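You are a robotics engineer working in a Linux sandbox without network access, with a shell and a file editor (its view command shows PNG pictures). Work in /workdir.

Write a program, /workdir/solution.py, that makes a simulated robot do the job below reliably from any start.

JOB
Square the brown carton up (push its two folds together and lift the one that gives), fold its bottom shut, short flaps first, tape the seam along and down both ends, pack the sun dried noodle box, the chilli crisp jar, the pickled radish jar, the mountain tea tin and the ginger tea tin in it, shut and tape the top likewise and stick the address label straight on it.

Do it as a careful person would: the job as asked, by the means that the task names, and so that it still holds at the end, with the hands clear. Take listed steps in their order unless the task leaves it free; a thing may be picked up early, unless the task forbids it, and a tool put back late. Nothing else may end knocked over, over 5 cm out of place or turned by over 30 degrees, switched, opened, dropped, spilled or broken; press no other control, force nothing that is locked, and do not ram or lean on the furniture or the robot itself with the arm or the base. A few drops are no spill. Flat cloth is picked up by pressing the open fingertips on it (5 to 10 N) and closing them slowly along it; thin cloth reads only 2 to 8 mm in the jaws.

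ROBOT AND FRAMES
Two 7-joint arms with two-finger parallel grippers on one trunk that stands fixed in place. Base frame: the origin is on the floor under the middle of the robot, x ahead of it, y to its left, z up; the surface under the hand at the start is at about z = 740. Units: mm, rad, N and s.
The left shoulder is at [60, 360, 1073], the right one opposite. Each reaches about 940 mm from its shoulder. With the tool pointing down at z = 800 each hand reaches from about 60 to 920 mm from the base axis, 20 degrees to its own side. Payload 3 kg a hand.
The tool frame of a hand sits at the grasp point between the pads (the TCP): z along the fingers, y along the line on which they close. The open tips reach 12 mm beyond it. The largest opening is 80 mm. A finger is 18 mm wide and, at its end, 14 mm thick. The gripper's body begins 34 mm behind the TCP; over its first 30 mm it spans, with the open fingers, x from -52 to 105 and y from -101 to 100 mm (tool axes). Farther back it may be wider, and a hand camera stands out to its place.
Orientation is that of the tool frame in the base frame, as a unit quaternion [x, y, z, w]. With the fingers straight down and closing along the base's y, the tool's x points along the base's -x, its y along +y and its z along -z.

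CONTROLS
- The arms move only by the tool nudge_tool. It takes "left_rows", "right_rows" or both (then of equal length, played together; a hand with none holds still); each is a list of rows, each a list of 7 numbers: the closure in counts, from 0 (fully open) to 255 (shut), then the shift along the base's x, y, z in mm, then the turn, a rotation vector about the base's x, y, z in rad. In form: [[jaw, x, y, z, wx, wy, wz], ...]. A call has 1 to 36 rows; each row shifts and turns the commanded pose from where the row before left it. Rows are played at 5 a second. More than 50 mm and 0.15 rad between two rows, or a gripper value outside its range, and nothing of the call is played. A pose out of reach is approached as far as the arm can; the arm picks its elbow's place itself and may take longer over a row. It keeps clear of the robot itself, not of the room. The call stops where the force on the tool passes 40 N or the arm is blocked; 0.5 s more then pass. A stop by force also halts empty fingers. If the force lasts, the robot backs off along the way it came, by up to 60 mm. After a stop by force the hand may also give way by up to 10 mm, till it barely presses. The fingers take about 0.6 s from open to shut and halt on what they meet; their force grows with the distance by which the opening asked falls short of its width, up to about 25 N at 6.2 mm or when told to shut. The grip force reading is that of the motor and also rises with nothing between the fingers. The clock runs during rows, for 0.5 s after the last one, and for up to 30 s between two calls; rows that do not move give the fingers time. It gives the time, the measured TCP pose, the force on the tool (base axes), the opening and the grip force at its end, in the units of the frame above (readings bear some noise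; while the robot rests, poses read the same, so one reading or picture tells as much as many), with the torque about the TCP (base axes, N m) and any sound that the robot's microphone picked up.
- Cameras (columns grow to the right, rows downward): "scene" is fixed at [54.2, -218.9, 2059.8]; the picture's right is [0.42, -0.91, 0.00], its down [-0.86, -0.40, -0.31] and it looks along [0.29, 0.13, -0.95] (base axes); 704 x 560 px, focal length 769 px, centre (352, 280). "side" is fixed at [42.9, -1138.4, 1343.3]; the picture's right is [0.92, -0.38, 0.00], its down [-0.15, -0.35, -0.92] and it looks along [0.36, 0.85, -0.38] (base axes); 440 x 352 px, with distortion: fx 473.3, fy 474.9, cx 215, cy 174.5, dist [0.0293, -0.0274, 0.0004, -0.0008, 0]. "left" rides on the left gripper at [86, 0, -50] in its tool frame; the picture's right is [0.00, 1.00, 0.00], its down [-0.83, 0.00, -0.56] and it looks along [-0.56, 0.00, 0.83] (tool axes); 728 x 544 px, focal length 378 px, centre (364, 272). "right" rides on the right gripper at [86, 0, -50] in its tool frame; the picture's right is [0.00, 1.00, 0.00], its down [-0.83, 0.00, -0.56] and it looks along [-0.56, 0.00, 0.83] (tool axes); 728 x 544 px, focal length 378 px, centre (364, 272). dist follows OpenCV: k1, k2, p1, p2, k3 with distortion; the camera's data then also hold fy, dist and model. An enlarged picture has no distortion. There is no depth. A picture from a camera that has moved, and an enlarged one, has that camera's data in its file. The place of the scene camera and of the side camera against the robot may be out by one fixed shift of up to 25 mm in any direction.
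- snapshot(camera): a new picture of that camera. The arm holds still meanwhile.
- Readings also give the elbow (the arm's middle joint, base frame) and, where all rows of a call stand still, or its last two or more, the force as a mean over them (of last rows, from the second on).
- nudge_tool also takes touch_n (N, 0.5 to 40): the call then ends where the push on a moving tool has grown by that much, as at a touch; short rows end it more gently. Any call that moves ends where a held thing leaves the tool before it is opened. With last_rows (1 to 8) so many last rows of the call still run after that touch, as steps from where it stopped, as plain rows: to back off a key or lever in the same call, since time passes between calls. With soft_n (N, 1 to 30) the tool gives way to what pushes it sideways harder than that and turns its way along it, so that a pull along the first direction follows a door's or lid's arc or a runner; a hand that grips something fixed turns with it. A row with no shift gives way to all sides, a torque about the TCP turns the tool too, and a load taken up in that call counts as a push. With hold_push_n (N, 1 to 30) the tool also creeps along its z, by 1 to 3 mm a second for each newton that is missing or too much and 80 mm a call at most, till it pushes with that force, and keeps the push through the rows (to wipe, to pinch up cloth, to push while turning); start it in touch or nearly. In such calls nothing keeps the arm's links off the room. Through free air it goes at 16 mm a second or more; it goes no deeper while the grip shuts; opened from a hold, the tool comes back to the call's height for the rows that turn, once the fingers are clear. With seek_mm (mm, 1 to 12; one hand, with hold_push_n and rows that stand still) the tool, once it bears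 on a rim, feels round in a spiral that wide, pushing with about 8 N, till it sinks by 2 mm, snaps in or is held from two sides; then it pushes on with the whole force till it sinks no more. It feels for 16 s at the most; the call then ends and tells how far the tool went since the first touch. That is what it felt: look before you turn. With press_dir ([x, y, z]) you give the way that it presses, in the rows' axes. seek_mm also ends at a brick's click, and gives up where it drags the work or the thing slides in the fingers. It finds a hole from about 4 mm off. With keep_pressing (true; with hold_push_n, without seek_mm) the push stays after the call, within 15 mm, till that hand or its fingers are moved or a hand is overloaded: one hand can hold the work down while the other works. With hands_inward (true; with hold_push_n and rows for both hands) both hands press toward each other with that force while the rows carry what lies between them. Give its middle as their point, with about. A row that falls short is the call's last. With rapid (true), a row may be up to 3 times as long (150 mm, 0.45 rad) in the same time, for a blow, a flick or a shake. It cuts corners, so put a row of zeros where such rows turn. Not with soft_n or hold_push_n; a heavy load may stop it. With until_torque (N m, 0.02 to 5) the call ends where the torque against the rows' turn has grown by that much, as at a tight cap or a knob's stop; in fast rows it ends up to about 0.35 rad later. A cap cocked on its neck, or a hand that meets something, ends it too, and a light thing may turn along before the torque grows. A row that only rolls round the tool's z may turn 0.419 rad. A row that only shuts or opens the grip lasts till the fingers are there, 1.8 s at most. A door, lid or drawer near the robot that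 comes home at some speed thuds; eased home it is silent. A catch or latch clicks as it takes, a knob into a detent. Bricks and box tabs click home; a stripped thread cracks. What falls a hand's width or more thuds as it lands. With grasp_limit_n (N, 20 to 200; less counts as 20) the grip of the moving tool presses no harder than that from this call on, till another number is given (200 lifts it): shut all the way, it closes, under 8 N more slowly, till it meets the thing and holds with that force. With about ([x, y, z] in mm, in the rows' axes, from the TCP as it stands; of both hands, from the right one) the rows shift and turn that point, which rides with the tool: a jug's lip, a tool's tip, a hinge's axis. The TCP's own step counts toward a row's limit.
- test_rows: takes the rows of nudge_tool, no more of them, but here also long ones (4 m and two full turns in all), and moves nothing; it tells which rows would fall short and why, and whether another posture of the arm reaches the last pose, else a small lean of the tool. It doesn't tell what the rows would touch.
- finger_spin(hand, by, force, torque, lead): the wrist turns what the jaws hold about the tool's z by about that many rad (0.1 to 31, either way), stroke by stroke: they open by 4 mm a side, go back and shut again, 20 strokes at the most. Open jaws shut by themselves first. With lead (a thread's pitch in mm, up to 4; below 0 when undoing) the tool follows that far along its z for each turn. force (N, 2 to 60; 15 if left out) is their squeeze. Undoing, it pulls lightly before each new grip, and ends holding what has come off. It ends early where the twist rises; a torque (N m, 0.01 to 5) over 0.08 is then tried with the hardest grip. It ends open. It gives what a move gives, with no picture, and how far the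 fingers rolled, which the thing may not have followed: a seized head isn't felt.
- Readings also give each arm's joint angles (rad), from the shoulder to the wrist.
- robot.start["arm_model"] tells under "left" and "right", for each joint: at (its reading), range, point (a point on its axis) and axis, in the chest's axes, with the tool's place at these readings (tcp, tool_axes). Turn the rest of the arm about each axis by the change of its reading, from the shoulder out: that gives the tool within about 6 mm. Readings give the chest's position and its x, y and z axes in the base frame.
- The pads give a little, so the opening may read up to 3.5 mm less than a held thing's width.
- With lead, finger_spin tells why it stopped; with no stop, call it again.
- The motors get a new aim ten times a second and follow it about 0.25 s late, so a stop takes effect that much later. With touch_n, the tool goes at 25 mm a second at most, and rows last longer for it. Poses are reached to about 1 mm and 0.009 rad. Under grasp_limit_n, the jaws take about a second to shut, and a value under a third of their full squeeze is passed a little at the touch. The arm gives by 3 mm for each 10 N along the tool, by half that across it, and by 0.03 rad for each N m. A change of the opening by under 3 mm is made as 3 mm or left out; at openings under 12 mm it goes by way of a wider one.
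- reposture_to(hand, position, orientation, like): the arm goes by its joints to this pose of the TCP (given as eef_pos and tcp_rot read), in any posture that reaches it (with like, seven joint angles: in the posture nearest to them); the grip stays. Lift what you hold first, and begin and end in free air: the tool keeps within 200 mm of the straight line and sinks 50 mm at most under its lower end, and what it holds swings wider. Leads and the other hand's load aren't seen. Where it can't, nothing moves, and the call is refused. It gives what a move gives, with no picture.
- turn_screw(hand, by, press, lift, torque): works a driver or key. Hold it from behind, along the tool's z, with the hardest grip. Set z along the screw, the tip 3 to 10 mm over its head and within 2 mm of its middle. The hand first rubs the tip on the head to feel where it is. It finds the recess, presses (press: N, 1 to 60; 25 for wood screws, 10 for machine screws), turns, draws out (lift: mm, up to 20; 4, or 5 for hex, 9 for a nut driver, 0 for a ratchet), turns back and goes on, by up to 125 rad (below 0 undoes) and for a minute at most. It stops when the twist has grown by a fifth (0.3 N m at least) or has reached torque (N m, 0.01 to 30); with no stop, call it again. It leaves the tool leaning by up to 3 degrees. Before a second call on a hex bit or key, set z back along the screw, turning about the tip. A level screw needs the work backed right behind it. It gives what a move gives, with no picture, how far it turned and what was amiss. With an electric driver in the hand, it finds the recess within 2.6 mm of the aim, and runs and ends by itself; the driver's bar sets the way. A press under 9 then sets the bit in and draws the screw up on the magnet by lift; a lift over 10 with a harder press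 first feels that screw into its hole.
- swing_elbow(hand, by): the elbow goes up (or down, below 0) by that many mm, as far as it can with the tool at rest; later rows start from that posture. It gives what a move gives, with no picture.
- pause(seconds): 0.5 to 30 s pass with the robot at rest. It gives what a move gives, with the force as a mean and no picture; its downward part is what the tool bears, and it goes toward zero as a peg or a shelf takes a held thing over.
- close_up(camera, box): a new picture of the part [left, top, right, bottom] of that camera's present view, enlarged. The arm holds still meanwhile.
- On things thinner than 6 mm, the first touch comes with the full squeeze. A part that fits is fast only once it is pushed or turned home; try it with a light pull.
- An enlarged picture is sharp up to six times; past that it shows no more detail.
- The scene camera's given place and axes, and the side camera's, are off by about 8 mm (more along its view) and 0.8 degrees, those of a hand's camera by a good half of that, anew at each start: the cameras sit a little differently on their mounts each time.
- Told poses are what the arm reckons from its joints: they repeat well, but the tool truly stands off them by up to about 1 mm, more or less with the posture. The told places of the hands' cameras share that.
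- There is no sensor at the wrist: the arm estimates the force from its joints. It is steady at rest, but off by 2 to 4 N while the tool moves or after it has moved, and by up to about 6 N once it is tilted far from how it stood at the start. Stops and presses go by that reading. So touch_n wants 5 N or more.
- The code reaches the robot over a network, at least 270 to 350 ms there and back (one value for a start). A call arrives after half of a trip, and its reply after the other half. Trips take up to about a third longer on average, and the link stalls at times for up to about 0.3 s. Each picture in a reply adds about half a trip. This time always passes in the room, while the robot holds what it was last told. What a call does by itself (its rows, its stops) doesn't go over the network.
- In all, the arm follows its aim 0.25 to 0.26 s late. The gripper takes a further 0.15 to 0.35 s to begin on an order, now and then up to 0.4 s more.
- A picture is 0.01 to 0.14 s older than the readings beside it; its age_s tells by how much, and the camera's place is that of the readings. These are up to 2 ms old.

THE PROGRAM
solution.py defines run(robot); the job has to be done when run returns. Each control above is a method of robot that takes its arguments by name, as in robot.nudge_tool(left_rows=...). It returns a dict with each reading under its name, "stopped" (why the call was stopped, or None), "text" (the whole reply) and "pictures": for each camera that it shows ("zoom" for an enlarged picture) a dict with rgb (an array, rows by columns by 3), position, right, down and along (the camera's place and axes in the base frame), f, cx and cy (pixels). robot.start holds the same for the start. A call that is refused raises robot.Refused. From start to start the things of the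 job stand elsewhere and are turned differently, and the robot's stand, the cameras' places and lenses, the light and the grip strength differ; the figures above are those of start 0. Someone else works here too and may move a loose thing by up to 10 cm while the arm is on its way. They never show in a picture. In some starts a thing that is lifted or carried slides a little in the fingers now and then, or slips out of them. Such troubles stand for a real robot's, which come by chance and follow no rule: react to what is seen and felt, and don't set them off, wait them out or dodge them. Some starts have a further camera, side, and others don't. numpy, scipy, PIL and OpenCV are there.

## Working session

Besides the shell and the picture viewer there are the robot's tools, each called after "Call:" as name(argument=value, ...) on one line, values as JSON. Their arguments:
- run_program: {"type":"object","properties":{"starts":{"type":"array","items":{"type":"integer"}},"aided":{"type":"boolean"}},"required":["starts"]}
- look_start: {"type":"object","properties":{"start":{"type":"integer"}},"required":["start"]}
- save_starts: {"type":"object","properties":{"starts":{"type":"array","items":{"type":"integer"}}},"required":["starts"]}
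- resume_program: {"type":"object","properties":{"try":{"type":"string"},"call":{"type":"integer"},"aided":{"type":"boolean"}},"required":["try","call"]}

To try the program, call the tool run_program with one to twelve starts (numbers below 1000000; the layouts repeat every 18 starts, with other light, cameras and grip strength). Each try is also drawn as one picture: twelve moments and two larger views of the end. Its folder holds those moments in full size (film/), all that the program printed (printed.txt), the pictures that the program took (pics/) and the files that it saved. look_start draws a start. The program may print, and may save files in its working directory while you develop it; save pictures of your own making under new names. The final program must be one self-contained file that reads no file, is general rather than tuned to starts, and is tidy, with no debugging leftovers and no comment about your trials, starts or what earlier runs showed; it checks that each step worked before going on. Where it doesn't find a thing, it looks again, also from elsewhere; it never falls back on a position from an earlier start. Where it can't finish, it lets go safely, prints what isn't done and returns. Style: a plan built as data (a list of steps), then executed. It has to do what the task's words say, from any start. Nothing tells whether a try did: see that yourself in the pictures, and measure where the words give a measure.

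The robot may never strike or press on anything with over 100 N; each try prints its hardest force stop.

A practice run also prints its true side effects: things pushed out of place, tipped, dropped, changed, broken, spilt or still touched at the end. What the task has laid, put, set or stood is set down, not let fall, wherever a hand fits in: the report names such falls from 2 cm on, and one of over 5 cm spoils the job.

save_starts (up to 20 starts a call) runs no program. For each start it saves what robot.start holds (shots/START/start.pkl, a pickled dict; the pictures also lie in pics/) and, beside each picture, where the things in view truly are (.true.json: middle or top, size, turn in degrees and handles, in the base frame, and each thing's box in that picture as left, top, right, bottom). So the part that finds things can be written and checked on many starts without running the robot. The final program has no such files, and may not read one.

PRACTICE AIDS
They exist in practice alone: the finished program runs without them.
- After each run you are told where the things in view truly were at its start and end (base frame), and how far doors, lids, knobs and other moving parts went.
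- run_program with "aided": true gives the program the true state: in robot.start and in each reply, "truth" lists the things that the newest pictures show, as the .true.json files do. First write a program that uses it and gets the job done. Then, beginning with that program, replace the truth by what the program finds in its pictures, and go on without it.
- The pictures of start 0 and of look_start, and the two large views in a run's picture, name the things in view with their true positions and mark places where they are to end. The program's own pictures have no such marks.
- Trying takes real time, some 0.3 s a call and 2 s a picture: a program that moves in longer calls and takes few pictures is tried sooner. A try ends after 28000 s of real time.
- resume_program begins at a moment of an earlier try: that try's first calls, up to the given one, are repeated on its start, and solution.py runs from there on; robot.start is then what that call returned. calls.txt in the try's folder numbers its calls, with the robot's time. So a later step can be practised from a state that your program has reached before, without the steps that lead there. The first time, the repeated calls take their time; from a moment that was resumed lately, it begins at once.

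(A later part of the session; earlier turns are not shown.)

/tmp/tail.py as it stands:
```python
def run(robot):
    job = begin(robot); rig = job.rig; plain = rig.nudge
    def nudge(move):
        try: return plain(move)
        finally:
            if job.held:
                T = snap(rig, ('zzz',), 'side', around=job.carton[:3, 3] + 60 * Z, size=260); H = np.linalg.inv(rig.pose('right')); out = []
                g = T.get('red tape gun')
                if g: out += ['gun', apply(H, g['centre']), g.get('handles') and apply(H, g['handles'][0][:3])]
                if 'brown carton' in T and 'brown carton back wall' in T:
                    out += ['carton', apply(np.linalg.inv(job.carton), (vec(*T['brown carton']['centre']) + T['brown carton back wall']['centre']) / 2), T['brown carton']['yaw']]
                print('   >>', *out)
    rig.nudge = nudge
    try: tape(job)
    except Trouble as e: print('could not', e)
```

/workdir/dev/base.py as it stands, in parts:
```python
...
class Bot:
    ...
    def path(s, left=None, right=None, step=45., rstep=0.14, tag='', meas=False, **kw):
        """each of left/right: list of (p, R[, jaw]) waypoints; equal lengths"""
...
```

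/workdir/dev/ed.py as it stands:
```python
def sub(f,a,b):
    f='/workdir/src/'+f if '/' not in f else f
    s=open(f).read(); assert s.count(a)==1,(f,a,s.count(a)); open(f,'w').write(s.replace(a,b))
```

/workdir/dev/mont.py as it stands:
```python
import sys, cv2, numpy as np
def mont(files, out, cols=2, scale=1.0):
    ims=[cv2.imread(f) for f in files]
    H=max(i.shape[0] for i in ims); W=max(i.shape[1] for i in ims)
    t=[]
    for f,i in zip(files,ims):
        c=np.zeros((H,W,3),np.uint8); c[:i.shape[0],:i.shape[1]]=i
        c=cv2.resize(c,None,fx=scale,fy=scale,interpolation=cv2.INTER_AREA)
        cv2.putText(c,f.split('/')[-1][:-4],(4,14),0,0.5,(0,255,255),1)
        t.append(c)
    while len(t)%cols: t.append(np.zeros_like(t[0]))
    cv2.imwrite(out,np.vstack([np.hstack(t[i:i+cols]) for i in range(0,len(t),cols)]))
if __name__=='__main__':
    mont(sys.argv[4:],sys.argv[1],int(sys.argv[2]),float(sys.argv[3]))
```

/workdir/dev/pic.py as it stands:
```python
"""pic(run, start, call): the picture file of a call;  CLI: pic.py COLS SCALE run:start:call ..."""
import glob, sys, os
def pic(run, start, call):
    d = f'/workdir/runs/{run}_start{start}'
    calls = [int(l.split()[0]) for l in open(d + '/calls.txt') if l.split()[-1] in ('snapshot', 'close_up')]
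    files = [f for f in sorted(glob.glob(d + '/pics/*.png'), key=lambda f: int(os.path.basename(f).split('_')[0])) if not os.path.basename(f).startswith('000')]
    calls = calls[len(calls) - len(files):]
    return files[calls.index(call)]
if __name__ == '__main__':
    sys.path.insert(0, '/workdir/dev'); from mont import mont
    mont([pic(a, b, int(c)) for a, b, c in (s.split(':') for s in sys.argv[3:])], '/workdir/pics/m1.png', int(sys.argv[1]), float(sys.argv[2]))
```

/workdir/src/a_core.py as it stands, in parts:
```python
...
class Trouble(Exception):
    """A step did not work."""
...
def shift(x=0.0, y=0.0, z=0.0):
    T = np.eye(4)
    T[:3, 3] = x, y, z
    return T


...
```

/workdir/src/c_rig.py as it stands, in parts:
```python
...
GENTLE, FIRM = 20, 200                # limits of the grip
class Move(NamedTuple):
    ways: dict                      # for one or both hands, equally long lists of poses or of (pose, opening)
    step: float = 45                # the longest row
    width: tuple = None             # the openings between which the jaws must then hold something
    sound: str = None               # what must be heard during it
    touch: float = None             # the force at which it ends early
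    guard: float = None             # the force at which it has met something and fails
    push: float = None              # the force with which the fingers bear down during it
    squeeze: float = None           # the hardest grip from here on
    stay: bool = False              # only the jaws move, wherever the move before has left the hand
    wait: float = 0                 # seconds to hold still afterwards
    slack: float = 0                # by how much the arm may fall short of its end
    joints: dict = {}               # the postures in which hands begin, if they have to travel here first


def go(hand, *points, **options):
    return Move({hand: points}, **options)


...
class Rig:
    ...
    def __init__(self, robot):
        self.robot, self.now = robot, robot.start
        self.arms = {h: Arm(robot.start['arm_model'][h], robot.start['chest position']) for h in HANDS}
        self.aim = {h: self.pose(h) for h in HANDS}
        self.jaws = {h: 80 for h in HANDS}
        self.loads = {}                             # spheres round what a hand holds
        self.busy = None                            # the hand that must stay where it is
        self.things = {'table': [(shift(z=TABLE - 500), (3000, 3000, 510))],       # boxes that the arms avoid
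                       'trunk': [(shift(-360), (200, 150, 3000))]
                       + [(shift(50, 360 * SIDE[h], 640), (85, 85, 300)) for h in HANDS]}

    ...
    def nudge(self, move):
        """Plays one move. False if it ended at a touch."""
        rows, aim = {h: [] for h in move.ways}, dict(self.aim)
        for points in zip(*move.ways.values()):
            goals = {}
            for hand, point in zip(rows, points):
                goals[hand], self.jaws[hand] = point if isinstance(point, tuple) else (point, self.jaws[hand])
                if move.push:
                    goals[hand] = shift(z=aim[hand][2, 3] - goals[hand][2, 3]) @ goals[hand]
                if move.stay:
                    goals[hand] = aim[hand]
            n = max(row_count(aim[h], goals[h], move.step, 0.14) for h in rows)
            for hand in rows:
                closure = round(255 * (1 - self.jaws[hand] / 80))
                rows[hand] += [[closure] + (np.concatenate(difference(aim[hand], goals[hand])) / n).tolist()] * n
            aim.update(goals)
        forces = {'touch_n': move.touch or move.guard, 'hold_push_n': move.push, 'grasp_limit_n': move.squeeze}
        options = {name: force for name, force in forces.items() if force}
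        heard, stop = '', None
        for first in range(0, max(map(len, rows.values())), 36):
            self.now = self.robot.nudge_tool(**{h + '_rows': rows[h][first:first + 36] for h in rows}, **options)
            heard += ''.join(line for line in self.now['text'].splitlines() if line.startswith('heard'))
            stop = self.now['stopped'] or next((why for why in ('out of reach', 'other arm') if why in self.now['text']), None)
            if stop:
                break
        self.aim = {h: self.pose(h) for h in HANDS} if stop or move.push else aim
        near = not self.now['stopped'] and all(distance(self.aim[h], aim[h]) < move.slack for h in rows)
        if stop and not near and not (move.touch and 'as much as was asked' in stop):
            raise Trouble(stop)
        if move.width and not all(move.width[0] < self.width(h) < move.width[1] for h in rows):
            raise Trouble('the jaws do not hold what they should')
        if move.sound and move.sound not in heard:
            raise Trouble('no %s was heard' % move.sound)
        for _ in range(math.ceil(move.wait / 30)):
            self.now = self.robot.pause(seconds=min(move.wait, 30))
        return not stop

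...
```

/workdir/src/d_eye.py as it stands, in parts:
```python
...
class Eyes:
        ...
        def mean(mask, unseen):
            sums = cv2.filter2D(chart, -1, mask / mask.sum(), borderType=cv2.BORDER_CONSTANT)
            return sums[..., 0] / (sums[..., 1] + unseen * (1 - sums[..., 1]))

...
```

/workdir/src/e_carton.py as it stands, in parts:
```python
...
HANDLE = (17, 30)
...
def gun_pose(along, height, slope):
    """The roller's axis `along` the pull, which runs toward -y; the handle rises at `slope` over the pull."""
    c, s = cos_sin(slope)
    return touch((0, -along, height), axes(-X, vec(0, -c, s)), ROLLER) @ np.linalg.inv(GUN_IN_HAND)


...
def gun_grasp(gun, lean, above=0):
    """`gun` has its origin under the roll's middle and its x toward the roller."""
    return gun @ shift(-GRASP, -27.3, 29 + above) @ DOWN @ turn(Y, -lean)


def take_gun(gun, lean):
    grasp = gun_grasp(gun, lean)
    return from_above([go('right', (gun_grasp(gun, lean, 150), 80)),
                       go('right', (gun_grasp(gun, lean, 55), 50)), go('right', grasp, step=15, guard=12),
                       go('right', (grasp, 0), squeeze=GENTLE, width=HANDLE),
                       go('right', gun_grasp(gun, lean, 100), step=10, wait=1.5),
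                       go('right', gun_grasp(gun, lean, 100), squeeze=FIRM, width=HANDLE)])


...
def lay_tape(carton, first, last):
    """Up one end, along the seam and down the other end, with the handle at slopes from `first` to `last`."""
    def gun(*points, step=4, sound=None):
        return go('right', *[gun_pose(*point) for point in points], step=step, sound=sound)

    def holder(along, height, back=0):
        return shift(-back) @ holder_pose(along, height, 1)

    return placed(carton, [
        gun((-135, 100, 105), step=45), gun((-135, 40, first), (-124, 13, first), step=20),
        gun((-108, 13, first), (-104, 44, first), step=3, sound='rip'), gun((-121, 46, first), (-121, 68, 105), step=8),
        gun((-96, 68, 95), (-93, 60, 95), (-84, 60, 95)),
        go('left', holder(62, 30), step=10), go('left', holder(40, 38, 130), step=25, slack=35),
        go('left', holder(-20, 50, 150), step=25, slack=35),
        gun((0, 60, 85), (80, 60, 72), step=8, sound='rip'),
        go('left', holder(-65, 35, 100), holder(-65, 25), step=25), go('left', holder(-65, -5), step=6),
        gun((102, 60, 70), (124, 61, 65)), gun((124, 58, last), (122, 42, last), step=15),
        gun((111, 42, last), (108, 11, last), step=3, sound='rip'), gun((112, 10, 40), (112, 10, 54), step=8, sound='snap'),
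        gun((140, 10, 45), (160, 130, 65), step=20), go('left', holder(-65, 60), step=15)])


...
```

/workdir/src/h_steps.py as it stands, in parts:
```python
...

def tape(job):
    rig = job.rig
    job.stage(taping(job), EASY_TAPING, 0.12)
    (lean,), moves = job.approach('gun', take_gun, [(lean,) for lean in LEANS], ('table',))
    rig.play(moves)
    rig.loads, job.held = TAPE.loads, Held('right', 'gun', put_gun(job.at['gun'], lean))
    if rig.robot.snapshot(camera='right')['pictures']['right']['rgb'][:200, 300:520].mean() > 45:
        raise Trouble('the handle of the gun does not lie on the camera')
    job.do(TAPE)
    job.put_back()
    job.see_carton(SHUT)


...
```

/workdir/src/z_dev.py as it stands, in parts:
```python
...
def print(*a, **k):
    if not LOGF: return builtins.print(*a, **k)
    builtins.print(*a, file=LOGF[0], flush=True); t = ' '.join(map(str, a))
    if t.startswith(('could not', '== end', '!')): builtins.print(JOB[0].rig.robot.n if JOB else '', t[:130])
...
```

Call:
resume_program(try="109_start61", call=382, aided=true)

```text
start 61: the program ran to its end; ended at 819 s after 12 calls; force stops 0; side effects: gp gun is still touched; picture: runs/110_start61/film.png
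truly, at the start (base frame, mm): brown carton middle [445.0, -65.0, 742.0], turned -99.0 degrees; sun dried noodle box middle [677.0, -15.0, 760.0], turned -88.0 degrees; brown carton inside top [404.0, -59.0, 813.0], turned -99.0 degrees; chilli crisp jar middle [351.0, 136.0, 772.0], turned -46.0 degrees; pickled radish jar middle [465.0, 120.0, 772.0], turned 9.0 degrees; mountain tea tin middle [454.0, 197.0, 774.0], turned -118.0 degrees; ginger tea tin middle [541.0, 117.0, 774.0], turned -58.0 degrees; address label middle [612.0, 131.0, 815.0], turned -92.0 degrees; brown carton back top flap middle [506.0, -217.0, 751.0], turned to 0.0 degrees (shut 90.0, open 0.0); carton leaflet middle [815.0, -158.0, 873.0], turned -90.0 degrees; brown carton right top flap middle [497.0, -246.0, 744.0], turned to -0.0 degrees (shut 90.0, open 0.0); brown carton front top flap middle [528.0, -78.0, 742.0], turned to 0.0 degrees (shut 90.0, open 0.0); brown carton left top flap middle [529.0, -48.0, 748.0], turned to 0.0 degrees (shut 90.0, open 0.0); label feeder middle [645.0, 130.0, 777.0], turned -92.0 degrees; brown carton back wall middle [423.0, -203.0, 751.0], turned to 178.0 degrees (shut 90.0, open 0.0); brown carton right wall middle [418.0, -233.0, 744.0], turned to 2.0 degrees (shut 90.0, open 0.0)
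truly, at the end (base frame, mm): brown carton middle [362.0, -103.0, 859.0], turned -120.0 degrees; sun dried noodle box middle [454.0, 216.0, 760.0], turned 0.0 degrees; brown carton inside top [424.0, -139.0, 901.0], turned -120.0 degrees; chilli crisp jar middle [344.0, 135.0, 772.0], turned -46.0 degrees; pickled radish jar middle [402.0, 156.0, 772.0], turned -21.0 degrees; mountain tea tin middle [344.0, 215.0, 774.0], turned -90.0 degrees; ginger tea tin middle [544.0, 217.0, 774.0], turned -91.0 degrees; address label middle [612.0, 131.0, 815.0], turned -92.0 degrees; red tape gun middle [497.0, -395.0, 1089.0], turned 5.0 degrees; brown carton right bottom flap middle [391.0, -198.0, 905.0], turned to 87.7 degrees (shut 90.0, open 0.0); brown carton back bottom flap middle [461.0, -163.0, 930.0], turned to 51.2 degrees (shut 90.0, open 0.0); brown carton right wall middle [373.0, -229.0, 859.0], turned to 88.8 degrees (shut 90.0, open 0.0); brown carton back wall middle [485.0, -177.0, 859.0], turned to 91.2 degrees (shut 90.0, open 0.0); brown carton front bottom flap middle [386.0, -117.0, 930.0], turned to 51.1 degrees (shut 90.0, open 0.0); brown carton right top flap middle [373.0, -229.0, 779.0], turned to -0.0 degrees (shut 90.0, open 0.0); brown carton left bottom flap middle [456.0, -83.0, 905.0], turned to 87.7 degrees (shut 90.0, open 0.0)
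truly, parts that move: brown carton back top flap turns from 90 (shut) to 0 (open) degrees: 0 at the start, 0 to 1.3 on the way, 0.3 at the end; brown carton right top flap turns from 90 (shut) to 0 (open) degrees: -0 at the start, -0 to -0 on the way, -0 at the end; brown carton front top flap turns from 90 (shut) to 0 (open) degrees: 0 at the start, -0.9 to 1.2 on the way, 0.9 at the end; brown carton left top flap turns from 90 (shut) to 0 (open) degrees: 0 at the start, 0 to 0 on the way, 0 at the end; brown carton back wall turns from 90 (shut) to 0 (open) degrees: 178 at the start, 45.2 to 178 on the way, 91.2 at the end; brown carton right wall turns from 90 (shut) to 0 (open) degrees: 2 at the start, 2 to 134.8 on the way, 88.8 at the end; brown carton left wall turns from 90 (shut) to 0 (open) degrees: 2 at the start, 2 to 134.8 on the way, 88.8 at the end; brown carton left bottom flap turns from 90 (shut) to 0 (open) degrees: 0 at the start, 0 to 113.9 on the way, 87.7 at the end
394 could not the handle of the gun does not lie on the camera
```

```bash
cd /workdir; cat runs/110_start61/log.txt | cut -c1-200; cat /tmp/dry_all.txt | cut -c1-400; python3 dev/pic.py 2 0.6 110:61:394 109:61:$(awk '$1>383 && $1<402 && $4=="snapshot"{n=$1} END{print n}' runs/109_start61/calls.txt) 2>&1 | tail -1; cat runs/110_start61/calls.txt | tail -13 | tr '\n' ';'
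```

```text
383 r [ 463 -414 1090] F[-2  0 -1] w80 [-0.1 -0.4 -0.   2.4 -0.   1.3 -0.2]
384 r [ 462 -413 1090] F[-2 -1 -2] w80
385 r [ 462 -414  919] F[0 1 1] w80
387 r [ 463 -415  824] F[-2  0  2] w50
388 r [ 462 -415  769] F[-2  0  3] w50
389 r [ 462 -415  769] F[-2  0  3] w22
390 r [ 462 -416  869] F[ 1  0 -4] w22
392 r [ 462 -415  869] F[ 2  0 -4] w22
393 r [ 462 -416 1089] F[-1  1 -5] w22
could not the handle of the gun does not lie on the camera
left [0.36, 0.34, 0.33, 0.31, 0.2] err 0 at 24/25 [ 532. -234. 1090.] limit j4 0.61 at 9 j4min 0.84 j6 0.36 {'mountain tin': (149, 8), 'ginger tin': (154, 2), 'radish jar': (175, 30)}
0: 1choose_ [140.0, 40.0]|6square 0.12 @401,-130,0|7stand_b @400,-135,-22 (37s)|11tip @460,-135,-7|12stand_u @420,-185,-7|13spread_ 0.15|19fold_sh 0.14
1: 1choose_ [155.0, 25.0]|6square 0.13 @514,-196,0|7stand_b @440,-135,-38 (43s)|11tip @440,-135,7 @479,-129,7|12stand_u @500,-185,0 (71s)|15pack 0.01|21tape @440,-210,-30|23stick 0.15
2: choose_bench FAIL [] there is no place to square the carton up
3: 1choose_ [155.0, 40.0]|6square 0.13 @465,-128,0|7stand_b @420,-160,-30|11tip @460,-135,0|12stand_u @440,-210,0
4: 1choose_ [185.0, 40.0]|6square 0.13 @444,-128,0|7stand_b @400,-135,-22 (34s)|11tip @460,-135,-7|12stand_u @440,-210,0 (34s)|19fold_sh 0.12
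5: 1choose_ [170.0, 55.0]|clear_goods FAIL [] there is no room to put the goods aside
6: 1choose_ [170.0, 25.0]|6square @431,-143,0|7stand_b @400,-110,-22 (35s)|11tip @460,-110,-7|12stand_u @420,-210,0
7: 1choose_ [140.0, 10.0]|clear_goods FAIL [] there is no room to put the goods aside
8: 1choose_ [155.0, 40.0]|6square @465,-129,0|7stand_b @420,-135,-30|11tip @460,-110,-7 @499,-115,-7|12stand_u @440,-210,0
9: 1choose_ [170.0, 10.0]|6square @480,-161,0|7stand_b @420,-135,-30|11tip @460,-110,-7 @499,-115,-7|12stand_u @440,-210,0 (32s)
10: 1choose_ [185.0, 25.0]|6square 0.15 @445,-144,0|7stand_b @400,-135,-22|11tip @420,-110,0|12stand_u @420,-210,0|19fold_sh 0.05
11: 1choose_ [170.0, 25.0]|6square @432,-92,0|7stand_b @400,-135,-22|11tip @440,-110,0|12stand_u @400,-160,0|19fold_sh 0.15
12: 1choose_ [139.0, 3.0]|6square @450,-116,-3|7stand_b @420,-135,-30|11tip @460,-110,-7 @499,-115,-7|12stand_u @420,-185,0|21tape 0.15
13: 1choose_ [185.0, 40.0]|6square @444,-127,0|7stand_b @400,-135,-22|11tip @460,-135,-7|12stand_u @420,-210,-7|13spread_ 0.15|19fold_sh 0.14
14: 1choose_ [140.0, 10.0]|6square @451,-159,0|7stand_b 0.13 @420,-135,30 (191s)|10tape @440,-135,-38|11tip @460,-110,-7 @499,-115,-7|12stand_u @440,-210,0
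17: 1choose_ [155.0, 85.0]|6square @515,-186,0|7stand_b @440,-160,-38|11tip @460,-135,0 @500,-135,0|12stand_u @440,-235,-7
382 795.4 s snapshot;383 798.8 s reposture_to;384 799.9 s nudge_tool;385 801.5 s nudge_tool;386 801.8 s snapshot;387 803.8 s nudge_tool;388 806.8 s nudge_tool;389 810.0 s nudge_tool;390 812.8 s nudge_tool;391 815.1 s pause;392 816.6 s nudge_tool;393 818.5 s nudge_tool;394 818.8 s snapshot;
```

```bash
cd /workdir && python3 - <<'EOF'
import sys; sys.path.insert(0,'/workdir/dev')
from pic import pic
from mont import mont
import cv2, glob, numpy as np
fs=[pic('110','61',394)]
for d in sorted(glob.glob('/workdir/runs/109_start*')):
    for f in sorted(glob.glob(d+'/pics/*_right.png')):
        im=cv2.imread(f); m=im[:200,300:520].mean()
        if m<62: print(d[-2:],f[-13:],round(m,1),im[:200,300:520].mean((0,1)).round()[::-1]); fs+= [f] if d[-2:] in('61','57') else []
im=cv2.imread(fs[0]); print(im[:200,300:520].mean(), im[:200,300:520].mean((0,1))[::-1])
mont(fs[:6],'/workdir/pics/m1.png',3,0.45)
EOF
```

```text
55 311_right.png 56.6 [69. 55. 46.]
55 402_right.png 1.9 [4. 1. 1.]
55 466_right.png 59.7 [71. 58. 50.]
55 490_right.png 61.8 [74. 60. 51.]
55 503_right.png 1.5 [3. 1. 1.]
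57 330_right.png 53.1 [60. 52. 47.]
57 360_right.png 59.8 [67. 59. 54.]
57 406_right.png 57.0 [64. 56. 51.]
57 421_right.png 1.3 [3. 0. 0.]
57 482_right.png 61.7 [68. 61. 56.]
58 427_right.png 1.6 [3. 1. 1.]
60 426_right.png 2.8 [7. 1. 1.]
61 357_right.png 50.4 [59. 48. 44.]
61 387_right.png 57.1 [66. 55. 50.]
61 433_right.png 53.9 [62. 52. 47.]
61 446_right.png 1.3 [3. 0. 0.]
61 504_right.png 60.2 [69. 58. 54.]
61 541_right.png 1.7 [4. 1. 0.]
61 621_right.png 59.5 [79. 51. 49.]
62 320_right.png 61.1 [69. 60. 54.]
62 396_right.png 59.7 [68. 59. 52.]
62 409_right.png 2.7 [6. 1. 1.]
62 575_right.png 61.2 [69. 61. 54.]
63 269_right.png 59.5 [70. 58. 51.]
65 014_right.png 57.1 [64. 56. 51.]
66 230_right.png 58.0 [62. 57. 55.]
66 261_right.png 58.3 [62. 58. 55.]
66 308_right.png 56.8 [60. 56. 54.]
66 321_right.png 1.6 [4. 0. 0.]
67 013_right.png 61.0 [69. 60. 53.]
67 151_right.png 57.6 [70. 56. 47.]
68 301_right.png 59.1 [67. 58. 52.]
68 390_right.png 1.7 [4. 1. 1.]
58.45197727272727 [77.88154545 49.93711364 47.53727273]
```

View /workdir/pics/m1.png

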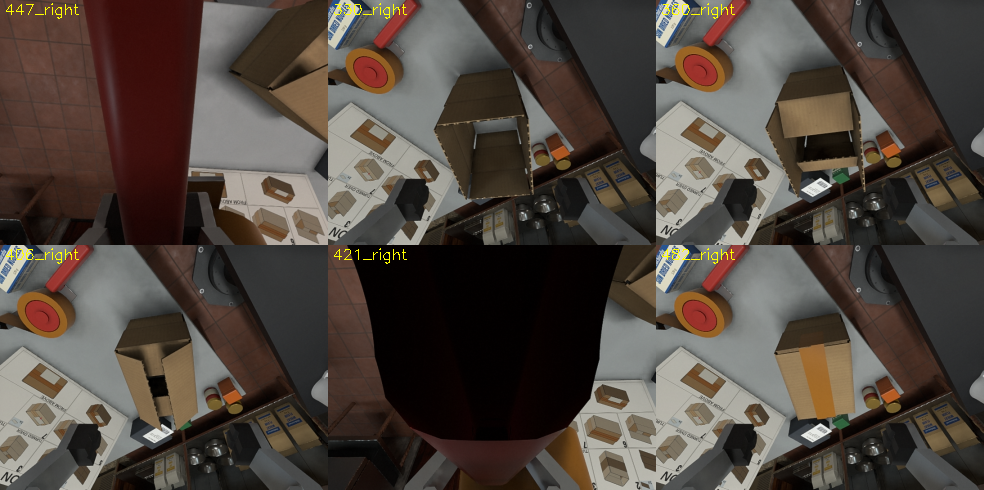

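```bash
cd /workdir && python3 - <<'EOF'
exec(open('/workdir/dev/ed.py').read())
sub('e_carton.py', """                       go('right', gun_grasp(gun, lean, 100), step=10, wait=1.5),
                       go('right', gun_grasp(gun, lean, 100), squeeze=FIRM, width=HANDLE)])
""", """                       go('right', gun_grasp(gun, lean, 100), step=10, wait=1.5, width=HANDLE)])
""")
sub('h_steps.py', """    if rig.robot.snapshot(camera='right')['pictures']['right']['rgb'][:200, 300:520].mean() > 45:
        raise Trouble('the handle of the gun does not lie on the camera')
""", """    settle_gun(rig)
""")
sub('h_steps.py', """def tape(job):
""", '''def settle_gun(rig):
    """Bobs the hand till the gun's handle darkens the camera, and then grips it hard."""
    here = rig.aim['right']
    for _ in range(4):
        if rig.robot.snapshot(camera='right')['pictures']['right']['rgb'][:200, 300:520].mean() < 12:
            return rig.nudge(go('right', here, squeeze=FIRM, wait=1, width=HANDLE))
        rig.nudge(go('right', *[shift(z=-49) @ here, here] * 4, step=50))
    raise Trouble('the gun does not settle in the hand')


def tape(job):
''')
EOF
python3 dev/mk.py 109:61:10,109:55:10 10 /tmp/tail.py
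```

```text
109_start61 call 382 t 795.4 ['side', 'scene']
109_start55 call 339 t 742.3 ['side', 'scene']
```

Call:
resume_program(try="109_start61", call=382, aided=true)

```text
start 61: the program ran to its end; ended at 957 s after 101 calls; force stops 0; side effects: none; picture: runs/111_start61/film.png
truly, at the start (base frame, mm): brown carton middle [445.0, -65.0, 742.0], turned -99.0 degrees; sun dried noodle box middle [677.0, -15.0, 760.0], turned -88.0 degrees; brown carton inside top [404.0, -59.0, 813.0], turned -99.0 degrees; chilli crisp jar middle [351.0, 136.0, 772.0], turned -46.0 degrees; pickled radish jar middle [465.0, 120.0, 772.0], turned 9.0 degrees; mountain tea tin middle [454.0, 197.0, 774.0], turned -118.0 degrees; ginger tea tin middle [541.0, 117.0, 774.0], turned -58.0 degrees; address label middle [612.0, 131.0, 815.0], turned -92.0 degrees; brown carton back top flap middle [506.0, -217.0, 751.0], turned to 0.0 degrees (shut 90.0, open 0.0); carton leaflet middle [815.0, -158.0, 873.0], turned -90.0 degrees; brown carton right top flap middle [497.0, -246.0, 744.0], turned to -0.0 degrees (shut 90.0, open 0.0); brown carton front top flap middle [528.0, -78.0, 742.0], turned to 0.0 degrees (shut 90.0, open 0.0); brown carton left top flap middle [529.0, -48.0, 748.0], turned to 0.0 degrees (shut 90.0, open 0.0); label feeder middle [645.0, 130.0, 777.0], turned -92.0 degrees; brown carton back wall middle [423.0, -203.0, 751.0], turned to 178.0 degrees (shut 90.0, open 0.0); brown carton right wall middle [418.0, -233.0, 744.0], turned to 2.0 degrees (shut 90.0, open 0.0)
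truly, at the end (base frame, mm): brown carton middle [367.0, -99.0, 859.0], turned -120.0 degrees; sun dried noodle box middle [454.0, 216.0, 760.0], turned 0.0 degrees; brown carton inside top [429.0, -135.0, 901.0], turned -120.0 degrees; chilli crisp jar middle [344.0, 135.0, 772.0], turned -46.0 degrees; pickled radish jar middle [402.0, 156.0, 772.0], turned -21.0 degrees; mountain tea tin middle [344.0, 215.0, 774.0], turned -90.0 degrees; ginger tea tin middle [544.0, 217.0, 774.0], turned -91.0 degrees; address label middle [612.0, 131.0, 815.0], turned -92.0 degrees; brown carton right bottom flap middle [396.0, -190.0, 903.0], turned to 90.0 degrees (shut 90.0, open 0.0); brown carton front bottom flap middle [398.0, -117.0, 907.0], turned to 90.3 degrees (shut 90.0, open 0.0); brown carton right wall middle [379.0, -221.0, 859.0], turned to 91.8 degrees (shut 90.0, open 0.0); brown carton back bottom flap middle [462.0, -149.0, 907.0], turned to 90.3 degrees (shut 90.0, open 0.0); brown carton left bottom flap middle [464.0, -77.0, 903.0], turned to 90.0 degrees (shut 90.0, open 0.0); brown carton back wall middle [493.0, -167.0, 859.0], turned to 88.2 degrees (shut 90.0, open 0.0); brown carton right top flap middle [379.0, -221.0, 779.0], turned to -0.0 degrees (shut 90.0, open 0.0); brown carton left wall middle [481.0, -45.0, 859.0], turned to 91.8 degrees (shut 90.0, open 0.0)
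truly, parts that move: brown carton back top flap turns from 90 (shut) to 0 (open) degrees: 0 at the start, 0 to 1 on the way, 0.7 at the end; brown carton right top flap turns from 90 (shut) to 0 (open) degrees: -0 at the start, -0 to -0 on the way, -0 at the end; brown carton front top flap turns from 90 (shut) to 0 (open) degrees: 0 at the start, 0 to 1.2 on the way, 0.8 at the end; brown carton left top flap turns from 90 (shut) to 0 (open) degrees: 0 at the start, 0 to 0 on the way, 0 at the end; brown carton back wall turns from 90 (shut) to 0 (open) degrees: 178 at the start, 88.2 to 178 on the way, 88.2 at the end; brown carton right wall turns from 90 (shut) to 0 (open) degrees: 2 at the start, 2 to 91.8 on the way, 91.8 at the end; brown carton right bottom flap turns from 90 (shut) to 0 (open) degrees: 87.7 at the start, 87.7 to 90 on the way, 90 at the end; brown carton front bottom flap turns from 90 (shut) to 0 (open) degrees: 51.1 at the start, 51.1 to 90.4 on the way, 90.3 at the end
```

```bash
cd /workdir && grep -v "SNAP" runs/111_start61/log.txt | cut -c1-130 | sed -n '8,75p'
```

```text
392 r [ 462 -416 1088] F[ 0  0 -5] w22
394 r [ 463 -416 1089] F[ 0  0 -5] w22
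   >> gun [-35.7  17.6  12.8] [ 52.8   0.6 -17.1] carton [-1.9 -4.1  0. ] -120.0
397 r [ 310 -550 1169] F[-1  2 -4] w22 [-0.2 -0.9 -0.4  2.5 -0.3  1.5 -0.4]
398 l [ 518   25 1155] F[ 1 -2 -1] w80 [ 0.6  0.   0.   1.8 -0.1  1.3 -0.9]
399 l [ 392 -198 1090] F[ 1  0 -1] w80 [ 0.9  0.3  0.1  1.6 -0.   1.2 -1. ]
400 l [ 393 -199 1090] F[1 0 0] w80
   >> gun [-35.7  18.   12.8] [ 52.3   0.  -16.1] carton [-1.9 -4.1  0. ] -120.0
402 l [ 393 -198 1074] F[ 0 -2 -1] w80
   >> gun [-35.8  17.9  12.9] [ 52.2  -0.1 -16. ] carton [-1.9 -4.1  0. ] -120.0
404 l [ 393 -198  994] F[ 0  1 -1] w80
   >> gun [-35.9  17.8  12.9] [ 52.1  -0.2 -16. ] carton [-1.9 -4.1  0. ] -120.0
406 l [ 394 -199  936] F[1 0 6] w50
   >> gun [-35.8  18.   12.8] [ 52.2   0.  -16.1] carton [-1.3 -4.3  0. ] -120.0
408 l [ 399 -194  928] F[ 1 -2  6] w50
   >> gun [-35.7  17.9  12.8] [ 52.3  -0.1 -16.1] carton [-1.3 -3.2  0. ] -120.0
410 l [ 399 -194  925] F[ 2 -2  8] w49
   >> gun [-35.8  17.9  12.9] [ 52.2  -0.1 -16. ] carton [-1.3 -3.2  0. ] -120.0
412 r [ 426 -299 1453] F[-1  0 -3] w22 [-0.  -0.6  0.2  1.7 -0.2  1.7  0.5]
413 r [ 355  -90 1555] F[-1  0 -4] w22 [ 0.  -0.4  0.6  1.2 -0.2  1.8  1. ]
414 r [ 516    9 1268] F[-3  0 -4] w22 [0.  0.4 0.6 1.2 0.3 1.9 1.3]
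415 r [ 535   49 1122] F[ 1  0 -3] w22 [0.  0.8 0.7 1.2 0.6 1.9 1.4]
417 r [ 533   48 1122] F[ 1  0 -3] w22
   >> gun [-36.2  16.7  14.1] [ 52.6  -0.8 -15.5] carton [-1.3 -3.2  0. ] -120.0
419 r [ 533   48 1122] F[ 1  0 -3] w22
   >> gun [-36.1  16.8  14. ] [ 52.7  -0.9 -15.5] carton [-1.3 -3.2  0. ] -120.0
421 r [ 550   77 1004] F[ 1  2 -5] w22
   >> gun [-35.8  16.4  13. ] [ 52.   -1.2 -16.5] carton [-1.3 -3.2  0. ] -120.0
423 r [ 541   61 1035] F[ 6  6 -3] w22 heard: rip, rip
   >> gun [-36.4  16.5  13.3] [ 52.2  -2.  -16.1] carton [-0.1 -5.4  0. ] -121.0
425 r [ 527   36 1088] F[ 0  1 -6] w22
   >> gun [-36.3  16.4  12.9] [ 52.7  -1.4 -16.3] carton [-0.1 -4.2  0. ] -121.0
427 r [ 494  -22 1097] F[ 0  4 12] w22 heard: rip
   >> gun [-36.9  16.9  13.3] [ 52.   -0.8 -16.2] carton [-0.6 -4.5  0. ] -121.0
429 l [ 397 -193  956] F[ 1  0 -3] w50
   >> gun [-36.8  16.9  13.4] [ 52.   -0.9 -16.3] carton [-0.1 -4.2  0. ] -121.0
431 l [ 295 -109  964] F[ 2 -2  0] w50
   >> gun [-36.7  17.   13.4] [ 52.1  -0.8 -16.3]
433 l [308 -47 975] F[ 1 -2  0] w50
   >> gun [-36.5  16.6  14.2] [ 52.2  -0.7 -16.2]
435 r [ 377 -228 1102] F[ 3  3 11] w22 heard: rip, rip, rip, rip, rip
   >> gun [-36.3  17.4  13.4] [ 51.9  -0.7 -16.1]
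437 l [460 -82 951] F[ 0 -1  0] w50
   >> gun [-35.9  16.8  14.1] [ 51.8  -1.1 -16.1] carton [-0.1 -4.2  0. ] -121.0
439 l [461 -82 924] F[ 1 -3  3] w50
   >> gun [-36.   17.2  14.3] [ 51.8  -0.4 -15.9] carton [-0.1 -4.2  0. ] -121.0
441 r [ 343 -286 1095] F[ 1  4 -5] w22 heard: rip
   >> gun [-35.9  16.9  14.2] [ 52.2  -0.6 -15.8] carton [ 0.1 -4.7  0. ] -121.0
443 r [ 290 -378  999] F[ 2  1 -4] w22
   >> gun [-36.1  17.6  14. ] [ 52.4   0.  -16. ] carton [ 0.7 -3.7  0. ] -121.0
445 r [ 296 -367  969] F[-2 -3 -3] w22 heard: rip, rip
   >> gun [-35.9  17.2  13.7] [ 52.2   0.6 -16. ] carton [0.8 6.1 0. ] -120.0
447 r [ 332 -305 1034] F[-2 -1 -4] w22 heard: rip, snap
   >> gun [-36.6  17.1  13.8] [ 52.8  -0.3 -15.9] carton [0.6 5.4 0. ] -120.0
449 r [ 324 -317 1165] F[ 1  1 -8] w22
   >> gun [-37.7  16.5  13.6] [ 51.9  -0.2 -15.8] carton [0.5 4.7 0. ] -120.0
451 l [461 -83 985] F[ 1 -1 -1] w50
   >> gun [-37.   17.2  13.5] [ 52.5  -0.1 -15.9] carton [0.2 5.2 0. ] -120.0
453 l [ 461  -83 1090] F[ 0 -1 -2] w50
   >> gun [-37.1  17.1  13.4] [ 52.4  -0.2 -16. ] carton [0.2 5.2 0. ] -120.0
455 r [ 324 -317 1164] F[ 0  1 -6] w22
   >> gun [-37.1  17.1  13.4] [ 52.4  -0.2 -16. ] carton [0.2 5.2 0. ] -120.0
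457 l [ 342  529 1172] F[ 1  0 -1] w50 [-0.1 -0.8 -0.3  2.5 -0.2  1.4 -0.4]
458 l [ 310  549 1170] F[1 0 0] w50 [-0.2 -0.9 -0.3  2.5 -0.3  1.5 -0.4]
459 r [ 426 -405 1085] F[-2  1 -6] w22 [-0.2 -0.3  0.1  2.4  0.1  1.5 -0.2]
460 r [ 462 -416 1090] F[-2  0 -2] w22 [-0.1 -0.4 -0.   2.4 -0.   1.3 -0.2]
462 r [ 462 -416 1090] F[-2  0 -2] w22
   >> gun [-36.3  18.   13.3] [ 53.2  -0.2 -16. ] carton [0.2 5.2 0. ] -120.0
```

```bash
cd /workdir && python3 - <<'EOF'
exec(open('/workdir/dev/ed.py').read())
s=open('/workdir/src/c_rig.py').read()
if 'unless' not in s:
    sub('c_rig.py', "    touch: float = None ", "    unless: str = None              # it is left out if this was heard during the move before\n    touch: float = None ")
    sub('c_rig.py', "        self.busy = None ", "        self.heard = ''                             # during the last move\n        self.busy = None ")
    sub('c_rig.py', """        rows, aim = {h: [] for h in move.ways}, dict(self.aim)
""", """        if move.unless and move.unless in self.heard:
            return True
        rows, aim = {h: [] for h in move.ways}, dict(self.aim)
""")
    sub('c_rig.py', "        heard, stop = '', None\n", "        self.heard, stop = '', None\n")
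    sub('c_rig.py', "            heard += ''.join(", "            self.heard += ''.join(")
    sub('c_rig.py', "move.sound not in heard:", "move.sound not in self.heard:")
    sub('e_carton.py', """    def gun(*points, step=4, sound=None):
        return go('right', *[gun_pose(*point) for point in points], step=step, sound=sound)
""", """    def gun(*points, step=4, **options):
        return go('right', *[gun_pose(*point) for point in points], step=step, **options)

    def cut(closer, **options):
        return gun((108 - closer, 10, last), (112 - closer, 10, 40), (112 - closer, 10, 54), step=8, **options)
""")
    sub('e_carton.py', """step=3, sound='rip'), gun((112, 10, 40), (112, 10, 54), step=8, sound='snap'),
""", """step=3, sound='rip'),
        cut(0), cut(7, unless='snap'), cut(14, unless='snap', sound='snap'),
""")
EOF
grep -n "busy" src/*.py | cut -c1-140; python3 dev/mk.py 109:61:10,109:55:10 10 /tmp/tail.py
```

```text
src/c_rig.py:80:        self.busy = None                            # the hand that must stay where it is
src/c_rig.py:210:        paths, margin = arm.follow(np.vstack([self.joints(hand), arm.seeds(39 * (hand != self.busy))]), np.array(stroke))
src/c_rig.py:231:            if OTHER[hand] == self.busy:
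src/c_rig.py:232:                scores = np.minimum(scores, arm_room(self.outline(hand, paths), self.outline(self.busy)).min(1))
src/c_rig.py:259:        joints.pop(self.busy, None)
src/c_rig.py:268:                if other != self.busy and (other in waiting or all(other not in m.ways for m in moves)):
109_start61 call 382 t 795.4 ['side', 'scene']
109_start55 call 339 t 742.3 ['side', 'scene']
```

Call:
resume_program(try="109_start55", call=339, aided=true)

```text
start 55: the program ran to its end; ended at 935 s after 112 calls; force stops 0; side effects: none; picture: runs/112_start55/film.png
truly, at the start (base frame, mm): brown carton middle [565.0, -150.0, 742.0], turned -90.0 degrees; sun dried noodle box middle [730.0, -110.0, 760.0], turned -90.0 degrees; brown carton inside top [523.0, -150.0, 813.0], turned -90.0 degrees; chilli crisp jar middle [495.0, 115.0, 772.0], turned -81.0 degrees; pickled radish jar middle [449.0, 25.0, 772.0], turned 164.0 degrees; mountain tea tin middle [408.0, 99.0, 774.0], turned 171.0 degrees; ginger tea tin middle [581.0, 39.0, 774.0], turned 17.0 degrees; address label middle [673.0, 48.0, 815.0], turned -90.0 degrees; brown carton back bottom flap middle [481.0, -290.0, 751.0], turned to 0.0 degrees (shut 90.0, open 0.0); brown carton right bottom flap middle [485.0, -320.0, 744.0], turned to -0.0 degrees (shut 90.0, open 0.0); brown carton back wall middle [565.0, -290.0, 751.0], turned to 178.0 degrees (shut 90.0, open 0.0); brown carton right wall middle [565.0, -320.0, 744.0], turned to 2.0 degrees (shut 90.0, open 0.0); brown carton back top flap middle [649.0, -290.0, 751.0], turned to 0.0 degrees (shut 90.0, open 0.0); brown carton right top flap middle [645.0, -320.0, 744.0], turned to -0.0 degrees (shut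 90.0, open 0.0); red tape gun middle [594.0, -484.0, 769.0], turned 0.0 degrees; brown carton front bottom flap middle [481.0, -150.0, 742.0], turned to 0.0 degrees (shut 90.0, open 0.0)
truly, at the end (base frame, mm): brown carton middle [393.0, -168.0, 859.0], turned -130.0 degrees; sun dried noodle box middle [403.0, -457.0, 760.0], turned -90.0 degrees; brown carton inside top [447.0, -215.0, 901.0], turned -130.0 degrees; chilli crisp jar middle [475.0, 65.0, 772.0], turned -80.0 degrees; pickled radish jar middle [393.0, 26.0, 772.0], turned 163.0 degrees; mountain tea tin middle [408.0, 99.0, 774.0], turned 171.0 degrees; ginger tea tin middle [593.0, 115.0, 774.0], turned 0.0 degrees; address label middle [673.0, 48.0, 815.0], turned -90.0 degrees; brown carton right bottom flap middle [405.0, -261.0, 903.0], turned to 90.0 degrees (shut 90.0, open 0.0); brown carton front bottom flap middle [420.0, -191.0, 907.0], turned to 90.3 degrees (shut 90.0, open 0.0); brown carton right wall middle [384.0, -290.0, 859.0], turned to 92.6 degrees (shut 90.0, open 0.0); brown carton back bottom flap middle [479.0, -233.0, 907.0], turned to 90.3 degrees (shut 90.0, open 0.0); brown carton left bottom flap middle [494.0, -163.0, 903.0], turned to 90.0 degrees (shut 90.0, open 0.0); brown carton back wall middle [506.0, -256.0, 859.0], turned to 87.4 degrees (shut 90.0, open 0.0); brown carton right top flap middle [384.0, -290.0, 779.0], turned to -0.0 degrees (shut 90.0, open 0.0); brown carton left wall middle [516.0, -134.0, 859.0], turned to 92.6 degrees (shut 90.0, open 0.0)
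truly, parts that move: brown carton back bottom flap turns from 90 (shut) to 0 (open) degrees: 0 at the start, -1.8 to 90.3 on the way, 90.3 at the end; brown carton right bottom flap turns from 90 (shut) to 0 (open) degrees: -0 at the start, -0 to 111.2 on the way, 90 at the end; brown carton back wall turns from 90 (shut) to 0 (open) degrees: 178 at the start, 45 to 178 on the way, 87.4 at the end; brown carton right wall turns from 90 (shut) to 0 (open) degrees: 2 at the start, 2 to 135 on the way, 92.6 at the end; brown carton back top flap turns from 90 (shut) to 0 (open) degrees: 0 at the start, 0 to 1.3 on the way, 0.8 at the end; brown carton right top flap turns from 90 (shut) to 0 (open) degrees: -0 at the start, -0 to -0 on the way, -0 at the end; brown carton front bottom flap turns from 90 (shut) to 0 (open) degrees: 0 at the start, -1.9 to 90.4 on the way, 90.3 at the end; brown carton left bottom flap turns from 90 (shut) to 0 (open) degrees: 0 at the start, 0 to 111.8 on the way, 90 at the end
```

```bash
cd /workdir && grep -v "SNAP" runs/112_start55/log.txt | sed 's/gun \[[^]]*\] //' | awk '/>>/{printf "%s", $0; next}{printf "\n%s", $0}' | cut -c1-170 | sed -n '9,50p'
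```

```text
348 r [ 555 -503  868] F[ 0  0 -2] w22
350 r [ 556 -502 1089] F[-1  0 -2] w22
352 r [ 556 -502 1089] F[-2  0 -2] w22   >> [ 51.2  -0.1 -16.5] carton [-0.6  0.3  0. ] -128.0
355 r [ 310 -549 1170] F[ 1 -1 -3] w22 [-0.2 -0.9 -0.4  2.5 -0.3  1.5 -0.4]
356 l [ 457  461 1496] F[-1  3  0] w80 [-0.5 -0.5  0.3  1.6 -0.2  1.5 -1. ]
357 l [ 495  394 1568] F[-1  2  0] w80 [-0.7 -0.4  0.5  1.3 -0.1  1.5 -1.2]
358 l [ 511  -17 1419] F[-1  2  0] w80 [-1.1 -0.6  1.3  1.3  0.2  1.5 -1.3]
359 l [ 402 -270 1090] F[-2  0  1] w80 [-1.5 -0.8  2.1  1.2  0.6  1.5 -1.5]
360 l [ 402 -270 1090] F[-1  1  1] w80   >> [ 51.5   0.4 -16.5] carton [-0.6  0.3  0. ] -128.0
362 l [ 402 -270 1072] F[-2  1  1] w80   >> [ 51.5   0.4 -16.5] carton [-0.6  0.3  0. ] -128.0
364 l [ 402 -270  993] F[-1  0  0] w80   >> [ 51.5   0.6 -16.6] carton [-0.6  0.3  0. ] -128.0
366 l [ 403 -271  935] F[-2 -1  7] w50   >> [ 51.3   0.4 -16.5] carton [-0.9  0.7  0. ] -128.0
368 l [ 408 -266  927] F[-2  0  6] w50   >> [ 51.4   0.5 -16.6] carton [-0.4  2.4  0. ] -129.0
370 l [ 408 -266  924] F[-2  1 10] w50   >> [ 51.3   0.4 -16.5] carton [-0.4  2.4  0. ] -129.0
372 r [ 419 -326 1448] F[ 2  0 -2] w22 [-0.1 -0.6  0.2  1.7 -0.2  1.7  0.5]
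373 r [ 367 -130 1548] F[ 2  0 -3] w22 [-0.1 -0.4  0.6  1.3 -0.2  1.8  1. ]
374 r [ 560  -60 1215] F[-2  0 -1] w22 [-0.1  0.4  0.5  1.3  0.5  1.9  1.3]
375 r [ 578  -47 1122] F[ 0  0 -2] w22 [-0.1  0.7  0.6  1.3  0.7  2.   1.4]
377 r [ 578  -47 1121] F[ 0  0 -2] w22   >> [ 50.8  -0.3 -16.1] carton [-0.4  2.4  0. ] -129.0
379 r [ 578  -47 1121] F[ 0  0 -3] w22   >> [ 51.   -0.5 -16. ] carton [-0.4  2.4  0. ] -129.0
381 r [ 598  -20 1004] F[ 0  0 -3] w22   >> [ 51.5   0.5 -16.3] carton [-0.4  2.4  0. ] -129.0
383 r [ 587  -36 1035] F[ 3  6 -2] w23 heard: rip, rip   >> [ 51.9  -3.1 -15.4] carton [-0.2  0.6  0.5] -130.0
385 r [ 570  -58 1090] F[ 0 -1 -2] w22   >> [ 49.    0.4 -15.1] carton [0.2 1.6 0. ] -130.0
387 r [ 529 -110 1098] F[ 2  1 13] w22 heard: rip, rip   >> [ 49.6   0.2 -15.6] carton [0.2 1.6 0. ] -130.0
389 l [ 406 -266  955] F[-1  1 -1] w50   >> [ 49.7   0.3 -15.7] carton [0.2 1.6 0. ] -130.0
391 l [ 318 -168  962] F[-2  0  0] w50   >> [ 49.8   0.2 -15.6]
393 l [ 339 -108  975] F[-2  0  0] w50   >> [ 50.    0.6 -15.7]
395 r [ 383 -296 1104] F[ 0  2 16] w22 heard: rip, rip, rip, rip   >> [ 49.8  -0.5 -16.5]
397 l [ 485 -165  950] F[-3  1  2] w50   >> [ 49.7  -0.3 -16.3] carton [ 0.5 -2.   2. ] -130.0
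399 l [ 488 -164  924] F[2 4 9] w50 heard: rip   >> [ 49.9   0.3 -16.4] carton [0.9 0.8 0.5] -130.0
401 r [ 342 -350 1095] F[ 0  0 -2] w22 heard: rip   >> [ 50.4   0.8 -16.7] carton [1.5 0.  0. ] -130.0
403 r [ 277 -433  999] F[ 0  0 -2] w22   >> [ 50.3   0.8 -15.9] carton [ 1.4 -0.7  0. ] -130.0
405 r [ 285 -424  969] F[-6 -7  0] w22 heard: rip, rip, rip   >> [ 50.1   0.2 -16.6] carton [1.9 6.8 0. ] -130.0
407 r [ 330 -367 1033] F[-3 -3 -2] w22 heard: snap   >> [ 51.    0.2 -16.1] carton [1.1 6.1 0. ] -130.0   >> [ 51.    0.2 -16.1] carton [1.1 6.1 0. ] -130.0   >> [ 51.   
411 r [ 321 -378 1165] F[-1 -1 -3] w22   >> [ 49.7   0.3 -16.6] carton [1.8 5.4 0. ] -130.0
413 l [ 485 -166  985] F[-2 -2  0] w50   >> [ 49.5   0.4 -16. ] carton [1.4 5.  0. ] -130.0
415 l [ 486 -166 1090] F[-3 -1 -2] w50   >> [ 50.3   0.2 -16.8] carton [1.4 5.  0. ] -130.0
417 r [ 321 -378 1165] F[-1 -1 -3] w22   >> [ 50.3   0.1 -16.8] carton [1.4 5.  0. ] -130.0
419 l [ 541  139 1186] F[ 0 -1 -1] w50 [-0.9 -0.6  1.1  2.1  0.5  1.2 -0.9]
420 l [ 416  425 1254] F[-1  2 -1] w50 [-0.4 -0.8  0.2  2.3  0.   1.3 -0.6]
421 l [ 310  550 1169] F[-2  1  1] w50 [-0.2 -0.9 -0.4  2.5 -0.3  1.5 -0.4]
422 r [ 335 -551 1034] F[ 1 -1 -2] w22 [-1.9  0.3  1.   2.2  0.3  2.   0.3]
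```

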